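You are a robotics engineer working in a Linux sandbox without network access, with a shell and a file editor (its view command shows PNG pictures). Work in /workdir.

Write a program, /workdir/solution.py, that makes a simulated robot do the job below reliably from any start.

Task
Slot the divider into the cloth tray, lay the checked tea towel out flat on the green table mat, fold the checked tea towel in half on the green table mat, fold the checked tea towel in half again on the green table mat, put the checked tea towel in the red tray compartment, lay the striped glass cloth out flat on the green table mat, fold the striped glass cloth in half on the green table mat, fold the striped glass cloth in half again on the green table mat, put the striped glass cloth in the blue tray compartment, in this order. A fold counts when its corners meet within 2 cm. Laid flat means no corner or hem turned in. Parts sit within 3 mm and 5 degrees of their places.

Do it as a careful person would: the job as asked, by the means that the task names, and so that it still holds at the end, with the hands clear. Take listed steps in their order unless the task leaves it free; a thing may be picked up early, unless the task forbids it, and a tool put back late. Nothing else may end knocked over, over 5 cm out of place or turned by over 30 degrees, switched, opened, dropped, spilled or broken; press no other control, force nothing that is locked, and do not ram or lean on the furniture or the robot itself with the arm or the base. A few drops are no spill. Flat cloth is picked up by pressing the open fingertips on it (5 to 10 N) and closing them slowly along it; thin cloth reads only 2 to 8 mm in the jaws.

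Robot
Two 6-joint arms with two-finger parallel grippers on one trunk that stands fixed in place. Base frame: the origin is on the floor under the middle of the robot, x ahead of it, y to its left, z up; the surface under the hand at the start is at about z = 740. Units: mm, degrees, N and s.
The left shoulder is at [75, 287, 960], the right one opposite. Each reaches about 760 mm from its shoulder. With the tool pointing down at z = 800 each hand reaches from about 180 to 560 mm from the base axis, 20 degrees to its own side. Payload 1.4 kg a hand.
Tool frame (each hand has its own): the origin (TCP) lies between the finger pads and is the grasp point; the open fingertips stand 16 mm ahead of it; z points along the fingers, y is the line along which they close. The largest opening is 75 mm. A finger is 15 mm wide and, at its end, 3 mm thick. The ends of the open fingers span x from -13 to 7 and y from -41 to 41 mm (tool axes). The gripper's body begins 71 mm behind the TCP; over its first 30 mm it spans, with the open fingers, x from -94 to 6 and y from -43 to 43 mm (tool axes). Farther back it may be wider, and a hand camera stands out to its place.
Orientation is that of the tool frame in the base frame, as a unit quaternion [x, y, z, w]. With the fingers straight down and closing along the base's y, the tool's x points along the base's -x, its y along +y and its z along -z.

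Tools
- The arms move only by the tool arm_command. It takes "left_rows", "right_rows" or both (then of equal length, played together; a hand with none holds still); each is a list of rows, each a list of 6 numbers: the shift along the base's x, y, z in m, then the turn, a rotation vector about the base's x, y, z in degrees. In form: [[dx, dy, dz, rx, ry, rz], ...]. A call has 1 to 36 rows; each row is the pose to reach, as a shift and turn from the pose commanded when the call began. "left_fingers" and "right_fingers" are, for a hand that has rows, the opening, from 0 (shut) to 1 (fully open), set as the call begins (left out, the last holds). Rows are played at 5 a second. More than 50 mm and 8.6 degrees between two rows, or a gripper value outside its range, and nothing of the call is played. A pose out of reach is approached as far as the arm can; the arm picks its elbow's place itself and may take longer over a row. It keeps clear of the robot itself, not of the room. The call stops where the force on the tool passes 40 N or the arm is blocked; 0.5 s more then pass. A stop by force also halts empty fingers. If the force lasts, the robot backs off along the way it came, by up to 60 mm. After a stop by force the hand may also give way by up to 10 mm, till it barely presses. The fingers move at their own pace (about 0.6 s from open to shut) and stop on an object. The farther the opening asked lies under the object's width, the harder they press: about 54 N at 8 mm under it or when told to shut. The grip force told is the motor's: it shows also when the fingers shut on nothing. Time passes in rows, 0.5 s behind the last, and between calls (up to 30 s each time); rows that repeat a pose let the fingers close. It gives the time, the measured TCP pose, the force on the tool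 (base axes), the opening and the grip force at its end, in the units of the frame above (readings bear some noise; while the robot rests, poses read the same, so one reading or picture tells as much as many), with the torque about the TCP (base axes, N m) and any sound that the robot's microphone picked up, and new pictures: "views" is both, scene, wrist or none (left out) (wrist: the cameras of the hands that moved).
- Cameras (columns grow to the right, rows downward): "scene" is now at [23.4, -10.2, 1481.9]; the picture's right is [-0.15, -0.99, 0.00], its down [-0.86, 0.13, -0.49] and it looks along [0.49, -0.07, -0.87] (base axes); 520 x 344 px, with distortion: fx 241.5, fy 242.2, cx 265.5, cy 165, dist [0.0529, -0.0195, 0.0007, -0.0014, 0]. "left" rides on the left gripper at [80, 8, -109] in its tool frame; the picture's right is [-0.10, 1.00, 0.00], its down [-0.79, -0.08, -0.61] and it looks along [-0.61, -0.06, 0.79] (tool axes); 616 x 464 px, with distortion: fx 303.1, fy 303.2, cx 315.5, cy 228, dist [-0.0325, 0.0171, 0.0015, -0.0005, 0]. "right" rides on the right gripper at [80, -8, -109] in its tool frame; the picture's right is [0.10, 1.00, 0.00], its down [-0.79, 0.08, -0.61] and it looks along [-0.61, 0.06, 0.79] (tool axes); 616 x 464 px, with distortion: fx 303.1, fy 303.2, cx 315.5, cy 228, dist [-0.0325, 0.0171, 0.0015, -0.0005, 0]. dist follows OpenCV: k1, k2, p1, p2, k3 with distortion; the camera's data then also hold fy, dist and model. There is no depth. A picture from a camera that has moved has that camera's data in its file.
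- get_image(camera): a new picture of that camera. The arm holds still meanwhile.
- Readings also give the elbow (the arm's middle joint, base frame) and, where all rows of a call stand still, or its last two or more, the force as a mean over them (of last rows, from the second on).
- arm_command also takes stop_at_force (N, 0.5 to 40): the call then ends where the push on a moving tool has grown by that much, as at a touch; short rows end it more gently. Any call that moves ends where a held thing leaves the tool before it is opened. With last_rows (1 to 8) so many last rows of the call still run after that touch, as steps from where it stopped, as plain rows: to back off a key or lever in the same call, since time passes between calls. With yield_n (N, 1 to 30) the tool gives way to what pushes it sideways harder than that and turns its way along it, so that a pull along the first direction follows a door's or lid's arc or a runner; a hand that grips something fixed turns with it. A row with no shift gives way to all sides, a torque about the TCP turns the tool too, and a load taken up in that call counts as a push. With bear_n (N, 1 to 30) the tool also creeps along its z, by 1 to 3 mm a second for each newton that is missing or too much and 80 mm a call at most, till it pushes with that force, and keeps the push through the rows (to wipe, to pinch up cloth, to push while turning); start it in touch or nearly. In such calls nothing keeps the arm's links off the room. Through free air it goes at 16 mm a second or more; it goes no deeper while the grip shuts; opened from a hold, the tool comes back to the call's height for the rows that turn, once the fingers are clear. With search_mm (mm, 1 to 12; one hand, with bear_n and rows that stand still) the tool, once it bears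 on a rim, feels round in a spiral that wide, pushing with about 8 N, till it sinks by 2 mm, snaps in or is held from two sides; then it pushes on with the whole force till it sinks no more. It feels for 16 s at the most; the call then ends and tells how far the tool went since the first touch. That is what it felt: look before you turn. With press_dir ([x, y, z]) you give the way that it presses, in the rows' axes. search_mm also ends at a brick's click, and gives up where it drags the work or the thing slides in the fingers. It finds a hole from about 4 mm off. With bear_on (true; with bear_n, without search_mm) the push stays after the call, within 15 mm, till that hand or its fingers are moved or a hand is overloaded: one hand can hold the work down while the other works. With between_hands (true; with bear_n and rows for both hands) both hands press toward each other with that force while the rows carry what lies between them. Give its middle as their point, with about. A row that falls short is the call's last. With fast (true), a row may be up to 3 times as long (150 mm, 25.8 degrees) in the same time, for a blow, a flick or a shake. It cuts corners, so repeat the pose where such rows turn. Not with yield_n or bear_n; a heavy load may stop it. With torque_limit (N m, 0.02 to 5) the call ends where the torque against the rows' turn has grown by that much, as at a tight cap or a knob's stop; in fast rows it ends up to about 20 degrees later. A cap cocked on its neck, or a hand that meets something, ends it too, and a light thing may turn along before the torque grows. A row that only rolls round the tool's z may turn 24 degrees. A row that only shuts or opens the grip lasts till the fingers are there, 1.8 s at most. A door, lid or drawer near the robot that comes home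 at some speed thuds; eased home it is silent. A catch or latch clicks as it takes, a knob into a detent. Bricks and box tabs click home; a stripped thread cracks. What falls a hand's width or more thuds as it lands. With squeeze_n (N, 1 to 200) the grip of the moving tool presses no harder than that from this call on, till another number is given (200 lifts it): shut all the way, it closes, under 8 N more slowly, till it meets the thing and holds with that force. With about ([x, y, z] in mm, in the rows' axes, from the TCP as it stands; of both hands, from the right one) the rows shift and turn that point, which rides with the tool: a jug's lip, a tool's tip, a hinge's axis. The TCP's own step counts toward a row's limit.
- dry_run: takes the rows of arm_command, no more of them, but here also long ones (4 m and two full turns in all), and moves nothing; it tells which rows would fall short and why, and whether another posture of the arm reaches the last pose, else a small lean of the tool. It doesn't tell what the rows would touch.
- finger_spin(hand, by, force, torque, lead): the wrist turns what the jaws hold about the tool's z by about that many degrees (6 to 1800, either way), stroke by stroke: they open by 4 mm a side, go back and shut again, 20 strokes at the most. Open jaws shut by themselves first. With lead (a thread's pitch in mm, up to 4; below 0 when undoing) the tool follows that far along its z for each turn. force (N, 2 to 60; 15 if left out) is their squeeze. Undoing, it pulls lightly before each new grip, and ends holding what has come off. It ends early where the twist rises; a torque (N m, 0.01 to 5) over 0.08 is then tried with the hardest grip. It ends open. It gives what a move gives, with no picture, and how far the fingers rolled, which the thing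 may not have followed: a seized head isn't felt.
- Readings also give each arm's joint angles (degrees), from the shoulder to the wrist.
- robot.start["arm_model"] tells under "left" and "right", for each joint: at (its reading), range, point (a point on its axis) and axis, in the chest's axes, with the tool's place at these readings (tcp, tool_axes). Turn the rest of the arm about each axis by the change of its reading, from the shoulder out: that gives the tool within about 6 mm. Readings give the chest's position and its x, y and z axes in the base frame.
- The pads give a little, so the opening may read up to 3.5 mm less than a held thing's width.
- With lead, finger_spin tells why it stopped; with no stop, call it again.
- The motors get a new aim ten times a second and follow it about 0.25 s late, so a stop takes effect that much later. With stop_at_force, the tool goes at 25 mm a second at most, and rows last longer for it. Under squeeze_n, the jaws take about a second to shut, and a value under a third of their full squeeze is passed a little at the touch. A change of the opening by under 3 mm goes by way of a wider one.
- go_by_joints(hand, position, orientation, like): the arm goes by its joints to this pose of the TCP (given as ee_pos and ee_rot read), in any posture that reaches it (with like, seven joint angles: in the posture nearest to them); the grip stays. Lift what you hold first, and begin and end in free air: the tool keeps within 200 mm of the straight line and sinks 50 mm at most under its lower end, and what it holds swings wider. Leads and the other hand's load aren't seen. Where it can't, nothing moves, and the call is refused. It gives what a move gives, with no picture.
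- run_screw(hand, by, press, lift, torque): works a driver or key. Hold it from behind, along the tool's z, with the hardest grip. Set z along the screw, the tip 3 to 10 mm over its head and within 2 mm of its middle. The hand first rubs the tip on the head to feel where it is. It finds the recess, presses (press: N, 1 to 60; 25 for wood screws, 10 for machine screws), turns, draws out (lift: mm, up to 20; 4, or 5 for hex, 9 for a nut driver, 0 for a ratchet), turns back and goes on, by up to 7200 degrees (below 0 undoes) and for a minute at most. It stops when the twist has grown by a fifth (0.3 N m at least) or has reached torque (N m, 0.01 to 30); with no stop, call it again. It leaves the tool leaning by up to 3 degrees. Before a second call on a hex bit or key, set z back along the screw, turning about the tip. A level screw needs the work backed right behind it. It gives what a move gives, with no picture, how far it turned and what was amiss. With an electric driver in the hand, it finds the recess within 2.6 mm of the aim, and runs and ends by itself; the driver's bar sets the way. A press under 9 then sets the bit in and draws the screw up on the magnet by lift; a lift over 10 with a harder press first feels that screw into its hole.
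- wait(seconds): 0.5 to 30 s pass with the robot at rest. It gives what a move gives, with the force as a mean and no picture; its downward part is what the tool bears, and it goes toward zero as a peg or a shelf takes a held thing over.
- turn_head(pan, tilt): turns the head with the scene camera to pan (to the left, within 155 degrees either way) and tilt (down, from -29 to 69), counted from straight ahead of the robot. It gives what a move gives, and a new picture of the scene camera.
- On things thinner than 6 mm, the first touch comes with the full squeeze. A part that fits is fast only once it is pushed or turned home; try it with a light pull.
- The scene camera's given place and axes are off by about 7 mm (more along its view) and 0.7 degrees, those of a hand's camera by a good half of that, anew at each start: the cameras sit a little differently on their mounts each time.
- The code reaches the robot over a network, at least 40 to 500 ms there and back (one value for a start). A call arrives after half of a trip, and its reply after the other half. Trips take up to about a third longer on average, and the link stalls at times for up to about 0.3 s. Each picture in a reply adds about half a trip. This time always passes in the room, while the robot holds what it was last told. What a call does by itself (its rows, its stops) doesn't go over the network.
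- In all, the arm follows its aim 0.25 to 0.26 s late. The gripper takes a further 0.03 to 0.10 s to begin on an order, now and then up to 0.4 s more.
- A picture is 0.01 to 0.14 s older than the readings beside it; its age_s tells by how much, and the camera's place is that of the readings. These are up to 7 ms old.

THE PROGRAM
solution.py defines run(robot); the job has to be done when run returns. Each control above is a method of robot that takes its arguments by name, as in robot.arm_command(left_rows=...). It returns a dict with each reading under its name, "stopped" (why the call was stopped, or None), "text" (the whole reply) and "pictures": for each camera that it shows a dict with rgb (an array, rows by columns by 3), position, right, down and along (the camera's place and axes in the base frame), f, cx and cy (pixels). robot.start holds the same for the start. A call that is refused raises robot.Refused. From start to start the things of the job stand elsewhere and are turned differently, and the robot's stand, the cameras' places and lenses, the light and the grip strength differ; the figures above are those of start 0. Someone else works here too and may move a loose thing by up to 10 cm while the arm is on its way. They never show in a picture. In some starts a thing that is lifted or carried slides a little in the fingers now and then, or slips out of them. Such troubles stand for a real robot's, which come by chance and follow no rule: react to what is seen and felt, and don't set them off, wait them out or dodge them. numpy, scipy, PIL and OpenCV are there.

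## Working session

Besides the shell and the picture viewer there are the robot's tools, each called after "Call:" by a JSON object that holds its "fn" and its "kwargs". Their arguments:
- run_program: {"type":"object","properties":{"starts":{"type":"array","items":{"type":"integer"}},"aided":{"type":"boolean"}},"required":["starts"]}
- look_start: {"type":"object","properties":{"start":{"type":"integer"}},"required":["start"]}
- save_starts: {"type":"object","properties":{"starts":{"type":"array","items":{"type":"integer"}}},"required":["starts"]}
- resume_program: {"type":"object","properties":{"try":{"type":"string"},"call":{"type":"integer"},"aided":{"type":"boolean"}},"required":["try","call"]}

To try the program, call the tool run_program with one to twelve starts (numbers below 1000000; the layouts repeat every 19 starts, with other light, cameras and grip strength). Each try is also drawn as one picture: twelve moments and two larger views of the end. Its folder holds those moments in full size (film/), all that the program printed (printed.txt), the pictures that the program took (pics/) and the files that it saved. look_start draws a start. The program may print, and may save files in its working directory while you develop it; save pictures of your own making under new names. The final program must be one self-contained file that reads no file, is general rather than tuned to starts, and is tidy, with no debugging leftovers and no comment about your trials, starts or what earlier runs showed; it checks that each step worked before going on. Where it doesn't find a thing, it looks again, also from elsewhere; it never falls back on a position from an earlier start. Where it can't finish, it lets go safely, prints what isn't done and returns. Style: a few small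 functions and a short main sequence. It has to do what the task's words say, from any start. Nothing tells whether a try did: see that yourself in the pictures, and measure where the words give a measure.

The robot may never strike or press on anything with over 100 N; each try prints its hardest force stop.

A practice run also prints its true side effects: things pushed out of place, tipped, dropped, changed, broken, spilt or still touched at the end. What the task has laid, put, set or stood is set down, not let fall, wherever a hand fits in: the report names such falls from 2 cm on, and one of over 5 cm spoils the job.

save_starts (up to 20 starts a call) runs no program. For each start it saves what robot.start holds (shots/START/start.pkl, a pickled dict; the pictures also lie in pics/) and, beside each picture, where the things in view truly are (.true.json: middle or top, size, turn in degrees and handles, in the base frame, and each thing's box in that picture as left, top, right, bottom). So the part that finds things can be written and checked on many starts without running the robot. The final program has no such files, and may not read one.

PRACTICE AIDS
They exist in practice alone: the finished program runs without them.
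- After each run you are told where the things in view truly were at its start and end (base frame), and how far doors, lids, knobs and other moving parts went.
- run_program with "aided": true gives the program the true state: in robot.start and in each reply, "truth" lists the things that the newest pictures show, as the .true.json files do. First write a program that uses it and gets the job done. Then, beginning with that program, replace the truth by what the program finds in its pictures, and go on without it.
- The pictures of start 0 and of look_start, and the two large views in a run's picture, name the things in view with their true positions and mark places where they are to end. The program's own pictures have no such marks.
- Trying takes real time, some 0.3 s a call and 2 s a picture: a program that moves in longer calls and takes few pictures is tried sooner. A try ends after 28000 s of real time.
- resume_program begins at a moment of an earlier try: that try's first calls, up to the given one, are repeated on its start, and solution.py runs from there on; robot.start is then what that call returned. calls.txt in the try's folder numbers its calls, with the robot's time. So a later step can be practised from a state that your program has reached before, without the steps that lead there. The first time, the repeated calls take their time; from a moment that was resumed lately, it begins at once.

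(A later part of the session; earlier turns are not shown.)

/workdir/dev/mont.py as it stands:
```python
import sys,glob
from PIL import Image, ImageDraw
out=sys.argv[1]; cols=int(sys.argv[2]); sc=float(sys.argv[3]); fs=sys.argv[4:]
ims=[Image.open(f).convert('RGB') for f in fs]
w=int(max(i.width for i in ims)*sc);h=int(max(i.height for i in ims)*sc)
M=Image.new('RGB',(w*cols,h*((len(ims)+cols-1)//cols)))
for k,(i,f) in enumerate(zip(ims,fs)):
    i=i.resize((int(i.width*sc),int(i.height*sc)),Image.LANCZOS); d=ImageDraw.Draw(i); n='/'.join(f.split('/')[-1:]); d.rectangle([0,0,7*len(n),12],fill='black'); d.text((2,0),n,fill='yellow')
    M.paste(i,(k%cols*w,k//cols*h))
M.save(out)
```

View /workdir/v.png

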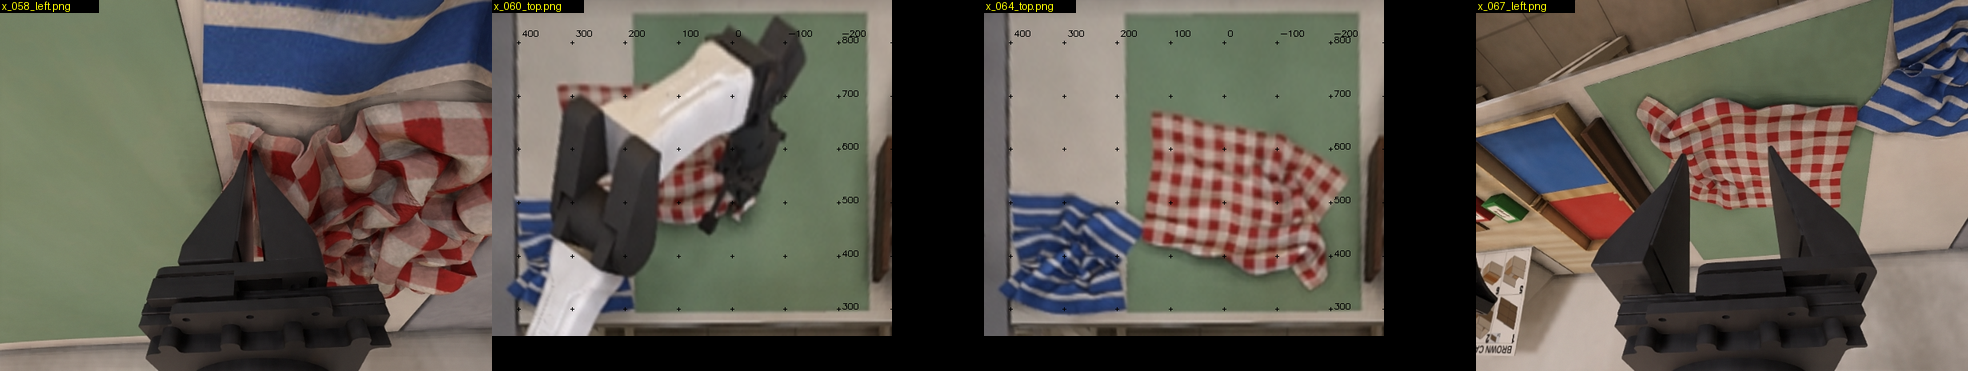

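```bash
cd /workdir; ls; ls runs; cat dev/p1_core.py
```

```text
all_scene.png
dev
pics
runs
shots
solution.py
start0
tab.py
v.png
002_start1
003_start0
004_start0
004_start1
004_start2
004_start3
005_start3
006_start3
007_start3
008_start0
008_start1
008_start2
008_start3
009_start1
009_start2
010_start1
011_start1
012_start1
import cv2
import numpy as np
from scipy import ndimage as ndi
from scipy.optimize import least_squares
from scipy.spatial.transform import Rotation

# Lengths are mm and angles degrees. The frame is the base frame as the head camera sees the mat in it.
TABLE_Z, MAT_Z = 740.0, 741.0
MAT_SIZE = (560.0, 440.0)
TIP = 16.0                                          # fingertips ahead of the TCP
TIP_EDGES = np.array([[7.2, -39, 16], [7.2, 39, 16]])  # what a hand camera sees as the open fingers' points
JOINT_STIFFNESS = np.array([80.0, 80, 80, 10, 10, 10])  # N m per radian
UP = np.array([0.0, 0.0, 1.0])


class Trouble(Exception):
    """A step that could not be done."""


# ---------------------------------------------------------------- geometry

def turn(vector):
    """Rotation matrix of a rotation vector in degrees."""
    return cv2.Rodrigues(np.radians(np.asarray(vector, float)))[0]


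def turn_vector(matrix):
    return Rotation.from_matrix(matrix).as_rotvec(degrees=True)


def unit(vector):
    return np.asarray(vector, float) / (np.linalg.norm(vector) + 1e-9)


def heading(vector):
    return float(np.degrees(np.arctan2(vector[1], vector[0])))


def towards(angle):
    return np.array([np.cos(np.radians(angle)), np.sin(np.radians(angle))])


def left_of(vector):
    return np.array([-vector[1], vector[0]])


def wrap(angle, period=360.0):
    return (angle + period / 2) % period - period / 2


def at(xy, z):
    return np.array([xy[0], xy[1], z], float)


def facing(yaw, lean=0.0):
    """Fingers down and closing across `yaw`, their tips swung towards `yaw` by `lean`."""
    return turn([0, 0, yaw]) @ turn([0, -lean, 0]) @ np.diag([-1.0, 1.0, -1.0])


def between(a, b, share):
    return a[0] + (b[0] - a[0]) * share, turn(turn_vector(b[1] @ a[1].T) * share) @ a[1]


def steps_between(a, b, shift, angle):
    return 1 + int(max(np.linalg.norm(b[0] - a[0]) / shift, np.linalg.norm(turn_vector(b[1] @ a[1].T)) / angle))


def rectangle(centre, yaw, size):
    """Corners, anticlockwise from the far right one."""
    along, across = towards(yaw) * size[0] / 2, towards(yaw + 90) * size[1] / 2
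    return np.array([centre[:2] + a * along + b * across for a, b in ((1, -1), (1, 1), (-1, 1), (-1, -1))])


# ---------------------------------------------------------------- pictures

class View:
    """A picture with its camera."""

    def __init__(self, picture):
        self.rgb = np.asarray(picture["rgb"])
        self.place = np.array(picture["position"], float)
        self.axes = Rotation.from_matrix(np.array([picture[k] for k in ("right", "down", "along")]).T).as_matrix()
        self.lens = np.array([[picture["f"], 0, picture["cx"]],
                              [0, picture.get("fy", picture["f"]), picture["cy"]], [0, 0, 1.0]])
        self.dist = np.array(picture.get("dist", np.zeros(5)), float)

    def rays(self, pixels):
        flat = cv2.undistortPoints(np.asarray(pixels, float).reshape(-1, 1, 2), self.lens, self.dist).reshape(-1, 2)
        return np.c_[flat, np.ones(len(flat))]

    def ground(self, pixels, z):
        """Where the pixels' rays meet the level z."""
        rays = self.rays(pixels) @ self.axes.T
        return (self.place + rays * ((z - self.place[2]) / np.minimum(rays[:, 2:], -1e-3)))[:, :2]

    def pixels(self, points):
        local = (np.asarray(points, float).reshape(-1, 3) - self.place) @ self.axes
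        x, y = np.clip(local[:, :2] / np.maximum(local[:, 2:], 1.0), -1.6, 1.6).T
        k1, k2, p1, p2, k3 = self.dist
        r2 = x * x + y * y
        radial = 1 + r2 * (k1 + r2 * (k2 + r2 * k3))
        bent = np.c_[x * radial + 2 * p1 * x * y + p2 * (r2 + 2 * x * x), y * radial + p1 * (r2 + 2 * y * y) + 2 * p2 * x * y]
        return bent * np.diag(self.lens)[:2] + self.lens[:2, 2]


def remounted(place, axes, shift):
    """A camera pose moved by six numbers in its own axes."""
    return place + axes @ shift[:3], axes @ turn(shift[3:6])


def blobs(mask, least):
    labels, count = ndi.label(mask)
    return np.isin(labels, 1 + np.flatnonzero(np.bincount(labels.ravel(), minlength=count + 1)[1:] >= least))


def is_green(rgb):
    r, g, b = cv2.GaussianBlur(rgb.astype(np.float32), (0, 0), 0.7).transpose(2, 0, 1)
    return (g - (r + b) / 2 > 0.11 * ((r + g + b) / 3 + 15)) & (g > 1.04 * r) & (g > 1.04 * b)


def outline(rgb, mask, reach=4.0):
    """The mask's border to a fraction of a pixel, its outward normals, and the colours inside and outside."""
    gy, gx = np.gradient(cv2.GaussianBlur(mask.astype(np.float32), (0, 0), 2.0))
    v, u = np.nonzero(mask & ~ndi.binary_erosion(mask, border_value=1))
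    normals = -np.c_[gx[v, u], gy[v, u]]
    normals /= np.linalg.norm(normals, axis=1, keepdims=True) + 1e-9
    steps = np.arange(-reach + 0.5, reach + 0.6, 0.5)
    line = np.c_[u, v][:, None] + normals[:, None] * steps[:, None]
    colours = np.stack([ndi.map_coordinates(rgb[..., c].astype(np.float32), [line[..., 1], line[..., 0]], order=1)
                        for c in range(3)], -1)
    inner, outer = colours[:, :3].mean(1), colours[:, -3:].mean(1)
    change = inner - outer
    share = ((colours - outer[:, None]) * change[:, None]).sum(2) / ((change ** 2).sum(1, keepdims=True) + 1e-6)
    points = np.c_[u, v] + normals * (steps[0] - 0.25 + 0.5 * np.clip(share, 0, 1).sum(1))[:, None]
    keep = (line.min((1, 2)) > 1) & (line.max(1) < np.array(mask.shape[::-1]) - 2).all(1)
    return points[keep], normals[keep], inner[keep], outer[keep]


def straight_run(points, tolerance):
    """Which of the points lie on their best line."""
    pairs = np.random.default_rng(0).integers(len(points), size=(120, 2))
    steps = points[pairs[:, 1]] - points[pairs[:, 0]]
    lengths = np.linalg.norm(steps, axis=1, keepdims=True)
    normals = steps[:, ::-1] * [-1, 1] / (lengths + 1e-12)
    near = (np.abs(((points - points[pairs[:, :1]]) * normals[:, None]).sum(2)) < tolerance) & (lengths > 0)
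    return near[near.sum(1).argmax()]


def side_lines(view, points, normals, z, yaw, least=40):
    """Sorts border pixels to the sides of a level rectangle; gives (side, ray) for two points of each side."""
    if len(points) < least:
        return []
    ground = view.ground(points, z)
    outward = (view.ground(points + normals[:, ::-1] * [1, -1], z) - ground)[:, ::-1] * [1, -1]
    outward *= np.sign((outward * (view.ground(points + normals, z) - ground)).sum(1, keepdims=True))
    sides = np.round((np.degrees(np.arctan2(outward[:, 1], outward[:, 0])) - yaw) / 90).astype(int) % 4
    found = []
    for side in range(4):
        flat = view.rays(points)[sides == side, :2]
        if len(flat) >= least and len(flat := flat[straight_run(flat, 0.8 / view.lens[0, 0])]) >= least:
            _, spread, axes = np.linalg.svd(flat - flat.mean(0), full_matrices=False)
            found += [(side, np.r_[flat.mean(0) + end * axes[0] * spread[0] / len(flat) ** 0.5, 1]) for end in (-1, 1)]
    return found


def line_errors(place, axes, lines, corners, z):
    """How far, in about pixels, the sighted sides lie from those of a level rectangle."""
    if not lines:
        return np.zeros(0)
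    sides, rays = np.array([side for side, _ in lines]), np.array([ray for _, ray in lines])
    corners = np.c_[corners, np.full(4, z)] - place
    planes = np.cross(corners[sides], corners[(sides + 1) % 4]) @ axes
    return 300 * (planes * rays).sum(1) / np.hypot(planes[:, 0], planes[:, 1])


def mat_lines(view, yaw):
    points, normals, inner, outer = outline(view.rgb, blobs(ndi.binary_opening(is_green(view.rgb), iterations=2), 600))
    table = (outer.min(1) > 0.9 * inner[:, 1]) & (np.ptp(outer, axis=1) < 0.33 * outer.max(1))
    return side_lines(view, points[table], normals[table], MAT_Z, yaw)


def finger_points(rgb, guesses):
    """The points of the two dark fingers near the guessed pixels."""
    found = []
    for u, v in guesses.astype(int):
        patch = cv2.resize(rgb[v - 35:v + 35, u - 35:u + 35, 1].astype(np.float32), None, fx=4, fy=4,
                           interpolation=cv2.INTER_CUBIC)
        labels, _ = ndi.label(patch < (np.percentile(patch, 4) + np.median(patch)) / 2)
        if not labels[-1].any():
            return None
        rows, columns = np.nonzero(labels == np.bincount(labels[-1][labels[-1] > 0]).argmax())
        point = rows < rows.min() + 12
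        found.append([u - 35.4 + columns[point].mean() / 4, v - 37.4 + rows[point].mean() / 4])
    return np.array(found)


# ---------------------------------------------------------------- arms

class Arm:
    """Kinematics of one arm, and the gap between its readings and where it truly is."""

    JOINTS = [0, 1, 3, 4, 5, 6]
    # Joint offsets, sag of joints 2 to 4, shift of the foot, shift and turn of the camera: expected value and spread.
    USUAL = np.array([0, 0, 0, 0, 0, 0, 0.04, 0.08, 0.25, 0, 0, 0, 0, 0, 0, 0, 0, 0])
    SPREAD = np.array([1, 1, 1, 3, 2.5, 3.5, 0.02, 0.04, 0.15, 14, 12, 4, 4, 4, 8, 0.4, 0.4, 0.4])

    def __init__(self, side, start):
        model, chest = start["arm_model"][side], np.array(start["chest position"])
        self.side, self.sign = side, 1 if side == "left" else -1
        self.zero, self.limits = np.array(model["at"])[self.JOINTS], np.array(model["range"])[self.JOINTS]
        self.axes = np.array([unit(model["axis"][j]) for j in self.JOINTS])
        self.points, self.tcp = np.array(model["point"])[self.JOINTS] + chest, model["tcp"] + chest
        self.tool = Rotation.from_matrix(np.array(model["tool_axes"]).T).as_matrix()
        self.errors = self.USUAL.copy()
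        self.read(start)
        self.told = self.reading       # the commanded pose, in the readings' terms
        self.aim = self.pose           # the true pose that it stands for
        self.push = 0.0
        camera = View(start["pictures"][side])
        self.mount = self.reading[1].T @ (camera.place - self.reading[0]), self.reading[1].T @ camera.axes

    def read(self, reply):
        self.reading = (np.array(reply[self.side + "_ee_pos"], float),
                        Rotation.from_quat(reply[self.side + "_ee_rot"]).as_matrix())
        self.joints = np.array(reply[self.side + "_joint angles"], float)[self.JOINTS]
        self.force, self.width = np.array(reply[self.side + "_contact_force"]), reply[self.side + "_width"]

    def chain(self, joints):
        """Tool place and axes, and each joint's point and axis."""
        axes, shift, points, pins = np.eye(3), np.zeros(3), [], []
        for point, axis, angle in zip(self.points, self.axes, joints - self.zero):
            points.append(axes @ point + shift)
            pins.append(axes @ axis)
            step = turn(axis * angle)
            shift, axes = shift + axes @ (point - step @ point), axes @ step
        return axes @ self.tcp + shift, axes @ self.tool, np.array(points), np.array(pins)

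    def bearing(self, place):
        return heading(place[:2] - self.points[0, :2])

    def solve(self, place, axes):
        """Joint angles for a pose, and whether they reach it with room to spare."""
        joints = np.array([self.bearing(place) * self.axes[0, 2], 30, 80, 50, 90, 0])
        joints[5] = wrap(heading(axes[:, 1]) - 90 - self.bearing(place)) * np.sign(self.chain(joints)[3][5, 2])
        for _ in range(25):
            here, tool, points, pins = self.chain(joints)
            miss = np.r_[place - here, 200 * cv2.Rodrigues(axes @ tool.T)[0].ravel()]
            if np.linalg.norm(miss) < 0.2:
                return joints, joints[2] > 22
            slopes = np.vstack([np.cross(pins, here - points).T, 200 * pins.T])
            step = np.degrees(np.linalg.solve(slopes.T @ slopes + 25 * np.eye(6), slopes.T @ miss))
            joints = np.clip(joints + step * min(1, 25 / np.abs(step).max()), self.limits[:, 0] + 3, self.limits[:, 1] - 3)
        return joints, False

    def gap(self, joints, errors=None):
        """The turn and shift that take read places to true ones in this posture."""
        errors = self.errors if errors is None else errors
        place, axes, points, pins = self.chain(joints)
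        weights = [(1.5, (points[1] + points[2]) / 2), (1.0, (points[2] + points[3]) / 2),
                   (0.5, points[4]), (0.4, points[5]), (0.6, points[5] + 40 * axes[:, 2])]
        bent = joints + errors[:6]
        for j in (1, 2, 3):
            moment = sum(mass * (centre - points[j]) for mass, centre in weights[j - 1:])
            bent[j] += errors[5 + j] * 0.00981 * (pins[j, 1] * moment[0] - pins[j, 0] * moment[1])
        true_place, true_axes, _, _ = self.chain(bent)
        rotation = true_axes @ axes.T
        return rotation, true_place + errors[9:12] - rotation @ place

    @property
    def pose(self):
        """Where the tool truly is."""
        rotation, shift = self.gap(self.joints)
        return rotation @ self.reading[0] + shift, rotation @ self.reading[1]

    def command(self, place, axes, push=0.0):
        """The pose to tell for a true pose; `push` (N) preloads the soft joints straight down."""
        told = place, axes
        for _ in range(2):
            joints, reached = self.solve(*told)
            rotation, shift = self.gap(joints)
            told = rotation.T @ (place - shift), rotation.T @ axes
        if push:
            here, tool, points, pins = self.chain(joints)
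            torques = np.cross(pins, here - points) @ (-push * UP) / 1000
            there, sprung, _, _ = self.chain(joints + np.degrees(torques / JOINT_STIFFNESS))
            told = told[0] + there - here, sprung @ tool.T @ told[1]
        return told

    def reaches(self, place, axes):
        return self.solve(*self.command(place, axes))[1]

    def leaned(self, place, axes):
        """The axes, with the fingers swung away from the shoulder as far as the place needs."""
        pivot = np.r_[towards(self.bearing(place) - 90), 0]
        return next((tried for lean in range(0, 72, 4) if self.reaches(place, tried := turn(lean * pivot) @ axes)), axes)

    def camera(self, view, joints, errors=None):
        rotation, shift = self.gap(joints, errors)
        errors = self.errors if errors is None else errors
        return remounted(rotation @ view.place + shift, rotation @ view.axes, errors[12:])

    def calibrate(self, sightings, mat):
        """Fits the errors to (view, joints, mat lines) sightings and to the fingers in them; gives the misfit."""
        view = sightings[0][0]
        local = (TIP_EDGES - self.mount[0]) @ self.mount[1]
        steady = np.percentile([s[0].rgb for s in sightings], 75, axis=0)
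        seen = finger_points(steady, view.pixels(view.place + local @ view.axes.T))
        if seen is None:
            return np.inf

        def misfit(scaled):
            errors = self.USUAL + scaled * self.SPREAD
            tips = (local - errors[12:15]) @ turn(errors[15:])
            return np.concatenate([line_errors(*self.camera(v, q, errors), lines, mat, MAT_Z) for v, q, lines in sightings]
                                  + [600 * (tips / tips[:, 2:] - view.rays(seen))[:, :2].ravel(), scaled])

        fit = least_squares(misfit, least_squares(misfit, np.zeros(18), max_nfev=8).x, loss="soft_l1", f_scale=2, max_nfev=12)
        self.errors = self.USUAL + fit.x * self.SPREAD
        return np.median(np.abs(fit.fun[:-22]))


class Rig:
    """The robot with its calibration: takes and gives true poses."""

    def __init__(self, robot):
        self.robot = robot
        self.left, self.right = self.arms = Arm("left", robot.start), Arm("right", robot.start)
        self.head_shift = np.zeros(6)
        self.mat = None

    def take(self, reply):
        for arm in self.arms:
            arm.read(reply)
        return reply

    def look(self, arm=None):
        """A new picture from a hand, or from the head."""
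        name = arm.side if arm else "scene"
        view = View(self.robot.get_image(camera=name)["pictures"][name])
        view.place, view.axes = arm.camera(view, arm.joints) if arm else remounted(view.place, view.axes, self.head_shift)
        DBG.view(self, name, view)  #DBG
        return view

    def rows(self, paths, speed):
        """Commanded poses, five a second, along straight legs that all the given hands finish together."""
        rows, ends = {arm: [arm.told] for arm in paths}, {}
        legs = {arm: [(*arm.aim, arm.push)] + [(*pose, 0.0)[:3] for pose in path] for arm, path in paths.items()}
        for k in range(1, max(map(len, legs.values()))):
            spans = {arm: (leg[k - 1], leg[k]) for arm, leg in legs.items() if k < len(leg)}
            pieces = max(steps_between(a, b, 90, 32) for a, b in spans.values())
            for share in np.arange(1, pieces + 1) / pieces:
                goals = {arm: rows[arm][-1] for arm in paths}
                for arm, (a, b) in spans.items():
                    place, axes = between(a, b, share)
                    ends[arm] = place, arm.leaned(place, axes), a[2] + (b[2] - a[2]) * share
                    goals[arm] = arm.command(*ends[arm])
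                count = max(steps_between(rows[arm][-1], goals[arm], min(speed / 5, 48), 8) for arm in paths)
                for arm in paths:
                    rows[arm] += [between(rows[arm][-1], goals[arm], s / count) for s in range(1, count + 1)]
        return rows, ends

    def move(self, paths, speed=200.0, hold=0, fingers=None, **options):
        """Plays {arm: [(place, axes[, push]), ...]} together. Gives None, or why the robot stopped."""
        rows, ends = self.rows(paths, speed)
        rows = {arm: poses[1:] + poses[-1:] * hold for arm, poses in rows.items()}
        for first in range(0, max(map(len, rows.values())), 36):
            call = {arm.side + "_fingers": float(np.clip(mm / 75, 0, 1)) for arm, mm in (fingers or {}).items()}
            for arm, poses in rows.items():
                call[arm.side + "_rows"] = [np.r_[(p - arm.told[0]) / 1000, turn_vector(a @ arm.told[1].T)].tolist()
                                            for p, a in poses[first:first + 36]]
            reply = self.take(self.robot.arm_command(**call, **options))
            stop = reply["stopped"] or ("out of reach" in reply["text"] and "out of reach")
            for arm, poses in rows.items():
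                arm.told = poses[first:first + 36][-1]
                if stop:
                    arm.told, arm.aim, arm.push = arm.reading, arm.pose, 0.0
                elif arm in ends:
                    arm.aim, arm.push = ends[arm][:2], ends[arm][2]
            DBG.moved(self, paths, reply)  #DBG
            if stop:
                return stop
        return None

    def grip(self, fingers, squeeze=200, rows=1):
        """Sets {arm: opening} with the hands standing still."""
        return self.move({arm: [] for arm in fingers}, hold=rows, fingers=fingers, squeeze_n=squeeze)

    def jump(self, arm, place, axes):
        """Goes through free air by the joints, which also renews the commanded pose."""
        axes = arm.leaned(place, axes)
        told = arm.command(place, axes)
        try:
            reply = self.take(self.robot.go_by_joints(hand=arm.side, position=told[0].tolist(),
                                                      orientation=Rotation.from_matrix(told[1]).as_quat().tolist()))
        except self.robot.Refused:
            return self.move({arm: [(place, axes)]})
        arm.told, arm.aim = (arm.reading, arm.pose) if reply["stopped"] else (told, (place, axes))
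        arm.push = 0.0
        DBG.moved(self, [arm], reply)  #DBG
        return reply["stopped"]

    def park(self, arms=None, wide=False):
        """Takes the hands up and aside, out of the head's view of the mat (wide: of the whole table)."""
        paths = {}
        for arm in arms or self.arms:
            bearing = arm.sign * (55 if wide else 12)
            place = at(arm.points[0, :2] + 270 * towards(bearing), 960)
            rise = arm.aim[0] + UP * max(0.0, 850 - arm.aim[0][2])
            paths[arm] = [(rise, arm.aim[1]), (place, facing(bearing))]
        return self.move(paths, speed=240, hold=1)


def find_mat(rig):
    """Finds the mat, and corrects the head camera's pose by it."""
    for pan, tilt in ((0, 58), (-8, 54), (8, 62)):
        view = View(rig.take(rig.robot.turn_head(pan=pan, tilt=tilt))["pictures"]["scene"])
        rows, columns = np.nonzero(blobs(ndi.binary_opening(is_green(view.rgb), iterations=2), 3000))
        if len(rows) == 0:
            continue
        centre, _, angle = cv2.minAreaRect(view.ground(np.c_[columns, rows], MAT_Z).astype(np.float32))
        lines = mat_lines(view, wrap(angle, 90))
        if len(lines) < 8:
            continue

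        def misfit(x):
            seen = line_errors(*remounted(view.place, view.axes, x[3:]), lines, rectangle(x, x[2], MAT_SIZE), MAT_Z)
            return np.r_[seen / 0.3, x[3:] / [7, 7, 14, 0.7, 0.7, 0.7]]

        fit = least_squares(misfit, np.r_[centre, wrap(angle, 90), np.zeros(6)])
        DBG.say("mat", fit.x, fit.fun[:8])  #DBG
        if np.abs(fit.fun).max() < 6:
            rig.mat_centre, rig.mat_yaw, rig.head_shift = fit.x[:2], fit.x[2], fit.x[3:]
            rig.mat = rectangle(rig.mat_centre, rig.mat_yaw, MAT_SIZE)
            return
    raise Trouble("the green mat is not to be seen")


def calibrate(rig, arm):
    """Looks at the mat's edges from several poses to learn where the hand truly is."""
    poses = [(-320, 90, 930, -15, 0), (-290, -10, 900, -60, 0), (-250, 170, 860, -45, 0), (-240, -60, 840, 10, 0),
             (-130, 130, 870, -95, 0), (-40, 160, 850, -20, 22), (-70, 20, 880, -55, 30), (-250, 120, 1040, -30, 20)]
    sightings = []
    for attempt in range(2):
        for ahead, aside, z, yaw, lean in poses:
            place = rig.mat_centre + ahead * towards(rig.mat_yaw) + arm.sign * aside * towards(rig.mat_yaw + 90)
            rig.jump(arm, at(place, z + 25 * attempt), facing(rig.mat_yaw + arm.sign * yaw, lean))
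            rig.take(rig.robot.wait(seconds=0.5))
            view = View(rig.robot.get_image(camera=arm.side)["pictures"][arm.side])
            sightings.append((view, arm.joints, mat_lines(view, rig.mat_yaw)))
        misfit = arm.calibrate(sightings, rig.mat)
        arm.aim = arm.pose
        DBG.say("cal", arm.side, misfit, arm.errors, [len(s[2]) // 2 for s in sightings])  #DBG
        DBG.keep("cal_" + arm.side, [(v.__dict__, q, l) for v, q, l in sightings])  #DBG
        if misfit < 2.5 and sum(len(s[2]) for s in sightings) >= 24:
            return
    raise Trouble(f"the {arm.side} hand cannot tell its place from the mat")
```

```bash
cd /workdir; cat dev/dbg.py dev/exp.py dev/e2.py dev/build.py dev/last.sh; nproc; free -g
```

```text
import pickle, sys, os, time, cv2, numpy as np
np.set_printoptions(precision=1,suppress=True,linewidth=200)
class Proxy:
    def __init__(s,robot,d): s._r=robot; s._d=d; s.start=robot.start; s.Refused=robot.Refused
    def __getattr__(s,n):
        f=getattr(s._r,n)
        def g(**k):
            s._d.n+=1
            r=f(**k)
            if 't' in r: s._d.t=r['t']
            if r.get('truth'): s._d.truth.update({t['name']:t for t in r['truth']})
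            return r
        return g
class Dbg:
    def __init__(s): s.n=0; s.t=0; s.truth={}; s.f=None; s.t0=time.time(); s.k=0
    def wrap(s,robot):
        s.f=open('log.txt','w'); s.truth.update({t['name']:t for t in robot.start.get('truth',[])}); return Proxy(robot,s)
    def say(s,*a):
        print(f'[{s.n} {s.t:.0f}s]',*[np.round(x,2) if isinstance(x,float) else x for x in a],file=s.f or sys.stdout,flush=True)
    def keep(s,name,o):
        if s.f: pickle.dump(o,open(f'k_{name}.pkl','wb'))
    def img(s,name,rgb):
        if s.f: cv2.imwrite(f'x_{s.n:03d}_{name}.png',np.ascontiguousarray(rgb[...,::-1]))
        else: s.last=rgb
    def moved(s,rig,arms,reply):
        who=sys._getframe(2).f_code.co_name
        if who in('grip','park','jump'): who=sys._getframe(3).f_code.co_name+'.'+who
        s.say('  .',who,*[f"|{a.side[0]} {a.pose[0]} e{a.pose[0]-a.aim[0]} F{a.force} w{a.width}" for a in arms],reply['stopped'] or '')
        extra=[l for l in reply['text'].split('\n') if not l.startswith(('left_','right_','chest','head','t:')) and 'joints allow' not in l]
        if extra: s.say('    !',extra)
    def view(s,rig,name,view):
        if not s.f: return
        pickle.dump(dict(view.__dict__,truth=dict(s.truth),mat=rig.mat),open(f'v_{s.n:03d}_{name}.pkl','wb')); s.img(name,view.rgb)
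        c=[f"{n[:7]} {np.array(t['corners']).astype(int).tolist()} top {t['top_z']}" for n,t in s.truth.items() if 'corners' in t and n[:7] in getattr(s,'watch','checked striped')]
        if c: s.say('  pic',name,*c)
    def mark(s,rig,name,**more):
        rig.take(rig.robot.wait(seconds=.5))
        st=dict(arms=[dict(a.__dict__) for a in rig.arms],rig={k:v for k,v in rig.__dict__.items() if k not in('robot','arms','left','right')},n=s.n,more=more,t=s.t)
        pickle.dump(st,open(f'm_{name}.pkl','wb')); s.say('MARK',name,'call',s.n,f'real {time.time()-s.t0:.0f}')
    def resume(s,robot,G,run,name):
        st=pickle.load(open(f'/workdir/runs/{run}/m_{name}.pkl','rb'))
        rig=G['Rig'].__new__(G['Rig']); rig.robot=s.wrap(robot); rig.__dict__.update(st['rig']); s.n=st['n']; s.t=st['t']
        s.say('resume',robot.start.get('t'),st['t'],robot.start.get('left_ee_pos'),st['arms'][0]['reading'][0],robot.start.get('right_ee_pos'),st['arms'][1]['reading'][0])
        rig.arms=tuple(G['Arm'].__new__(G['Arm']) for _ in range(2))
        for a,d in zip(rig.arms,st['arms']): a.push=0.; a.__dict__.update(d)
        rig.left,rig.right=rig.arms; s.more=st['more']
        return rig
DBG=Dbg()
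def tool_for(arm, xy, yaw, z=MAT_Z, least=0):
    for lean in range(least, 50, 4):
        ax=facing(yaw,lean)
        if arm.reaches(at(xy,z+45)-ax[:,2]*TIP,ax): return ax
    raise Trouble('reach')
def tip(xy,z,ax,push=0): return (at(xy,z)-ax[:,2]*TIP,ax,push)
def pinch(rig,spots,w=50,f=8,z=MAT_Z,sq=6):
    rig.move({a:[tip(xy,z+75,ax),tip(xy,z+25,ax)] for a,(xy,ax) in spots.items()},fingers={a:w for a in spots},squeeze_n=200)
    rig.move({a:[tip(xy,z,ax,f)] for a,(xy,ax) in spots.items()},speed=70,hold=1)
    rig.grip({a:0 for a in spots},squeeze=sq,rows=6)
    rig.grip({a:0 for a in spots},squeeze=50,rows=1)
def topview(view,z=MAT_Z,res=1.5,box=(250,880,-300,450)):
    X,Y=np.meshgrid(np.arange(box[1],box[0],-res),np.arange(box[3],box[2],-res),indexing='ij')
    uv=view.pixels(np.c_[X.ravel(),Y.ravel(),np.full(X.size,z)]).reshape(*X.shape,2).astype(np.float32)
    im=cv2.remap(view.rgb,uv[...,0],uv[...,1],cv2.INTER_CUBIC)
    for x in range(300,box[1],100):
        for y in range(-300,box[3],100):
            u,v=int((box[3]-y)/res),int((box[1]-x)/res); cv2.drawMarker(im,(u,v),(0,0,0),0,5)
            if y==-200: cv2.putText(im,str(x),(u+4,v),0,.35,(0,0,0))
            if x==800: cv2.putText(im,str(y),(u+4,v-8),0,.35,(0,0,0))
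    return im
def shot(rig,name='top'): DBG.img(name,topview(rig.look()))
exec(open('/workdir/dev/exp.py').read())
def run(robot):
    rig=DBG.resume(robot,globals(),'009_start1','cal'); L,R=rig.arms; DBG.watch='checked'
    xy=np.array([533,208.]); ax=tool_for(L,xy,0)
    pinch(rig,{L:(xy,ax)}); rig.look(L)
    a2=tool_for(L,(480,-20),-25); a3=tool_for(L,(370,-160),-45)
    rig.move({L:[tip(xy,765,ax),tip((480,-20),760,a2)]},speed=120); shot(rig)
    rig.move({L:[tip((370,-160),760,a3),tip((370,-160),744,a3)]},speed=120); 
    rig.grip({L:50}); rig.park([L]); shot(rig)
    DBG.mark(rig,'kite')
    rig.move({L:[(at((300,0),1000),facing(-10))]},hold=2); rig.look(L)
import sys,glob,re
parts=sorted(glob.glob('/workdir/dev/p[0-9]_*.py'))
if sys.argv[1]=='final':
    s='\n\n'.join(open(p).read() for p in parts)
    s=''.join(l for l in s.splitlines(True) if '#DBG' not in l)
    open('/workdir/solution.py','w').write(s)
else:
    s='\n\n'.join(open(p).read() for p in parts)
    s="import sys; sys.path.insert(0,'/workdir/dev')\nfrom dbg import DBG\n"+s
    open('/workdir/dev/full.py','w').write(s)
    if sys.argv[1]!='lib':
        if sys.argv[1]!='dev': s+='\n\n'+open(sys.argv[1]).read()
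        open('/workdir/solution.py','w').write(s)
rm -f /workdir/v.png
R=${R:-$(ls -dt /workdir/runs/*/ | head -1)}; echo $R; date
cut -c1-${W:-170} $R/log.txt | tail -${N:-60}
python3 /workdir/dev/mont.py /workdir/v.png ${1:-4} ${2:-0.75} $(ls $R/x_*.png | grep -v -E "${X:-scene}")
2
               total        used        free      shared  buff/cache   available
Mem:               3           0           3           0           0           3
Swap:              0           0           0
```

```bash
cd /workdir; ls runs/012_start1 runs/012_start1/film; tail -5 runs/012_start1/calls.txt; ls runs/003_start0; python3 dev/mont.py v.png 2 1 runs/012_start1/x_*.png; cat dev/mont.py; cat shots/0/pics/*scene.true.json | head -120
```

```text
runs/012_start1:
calls.txt
film
film.png
log.txt
m_kite.pkl
pics
printed.txt
solution.py
v_058_left.pkl
v_060_scene.pkl
v_064_scene.pkl
v_067_left.pkl
x_058_left.png
x_060_scene.png
x_060_top.png
x_064_scene.png
x_064_top.png
x_067_left.png

runs/012_start1/film:
00_72s.png
01_78s.png
02_78s.png
03_84s.png
04_89s.png
05_89s.png
06_99s.png
07_99s.png
08_103s.png
09_109s.png
10_109s.png
11_109s.png
63 102.5 s arm_command
64 103.0 s get_image
65 104.7 s wait
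66 108.6 s arm_command
67 109.0 s get_image
calls.txt
film
film.png
log.pkl
pics
printed.txt
solution.py
import sys,glob
from PIL import Image, ImageDraw
out=sys.argv[1]; cols=int(sys.argv[2]); sc=float(sys.argv[3]); fs=sys.argv[4:]
ims=[Image.open(f).convert('RGB') for f in fs]
w=int(max(i.width for i in ims)*sc);h=int(max(i.height for i in ims)*sc)
M=Image.new('RGB',(w*cols,h*((len(ims)+cols-1)//cols)))
for k,(i,f) in enumerate(zip(ims,fs)):
    i=i.resize((int(i.width*sc),int(i.height*sc)),Image.LANCZOS); d=ImageDraw.Draw(i); n='/'.join(f.split('/')[-1:]); d.rectangle([0,0,7*len(n),12],fill='black'); d.text((2,0),n,fill='yellow')
    M.paste(i,(k%cols*w,k//cols*h))
M.save(out)
{"time_s": 0.0, "things": [{"name": "cloth tray", "centre": [504.0, -421.0, 760.0], "size": [250.0, 390.0, 40.0], "yaw": -90.0, "tilt": 0, "foot_top_z": [740.0, 780.0], "box": [320, 87, 412, 187]}, {"name": "tray divider", "centre": [436.0, -261.0, 766.0], "size": [236.0, 14.0, 52.0], "yaw": 0.0, "tilt": 0, "foot_top_z": [740.0, 792.0], "box": [309, 130, 332, 186]}, {"name": "checked tea towel", "centre": [607.0, 301.0, 754.0], "corners": [[545.0, 413.0, 738.0], [505.0, 185.0, 748.0], [717.0, 207.0, 741.0], [669.0, 407.0, 747.0]], "top_z": 785.0, "box": [123, 124, 178, 159]}, {"name": "green table mat", "top": [575.0, -30.0, 741.0], "size": [440.0, 560.0], "yaw": -90.0}, {"name": "red tray compartment", "top": [602.0, -421.0, 746.0], "size": [234.0, 176.0], "yaw": -90.0}, {"name": "striped glass cloth", "centre": [398.0, 305.0, 750.0], "corners": [[340.0, 432.0, 741.0], [304.0, 191.0, 741.0], [492.0, 191.0, 743.0], [501.0, 406.0, 745.0]], "top_z": 782.0, "box": [109, 158, 186, 220]}, {"name": "blue tray compartment", "top": [406.0, -421.0, 746.0], "size": [234.0, 176.0], "yaw": -90.0}]}
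```

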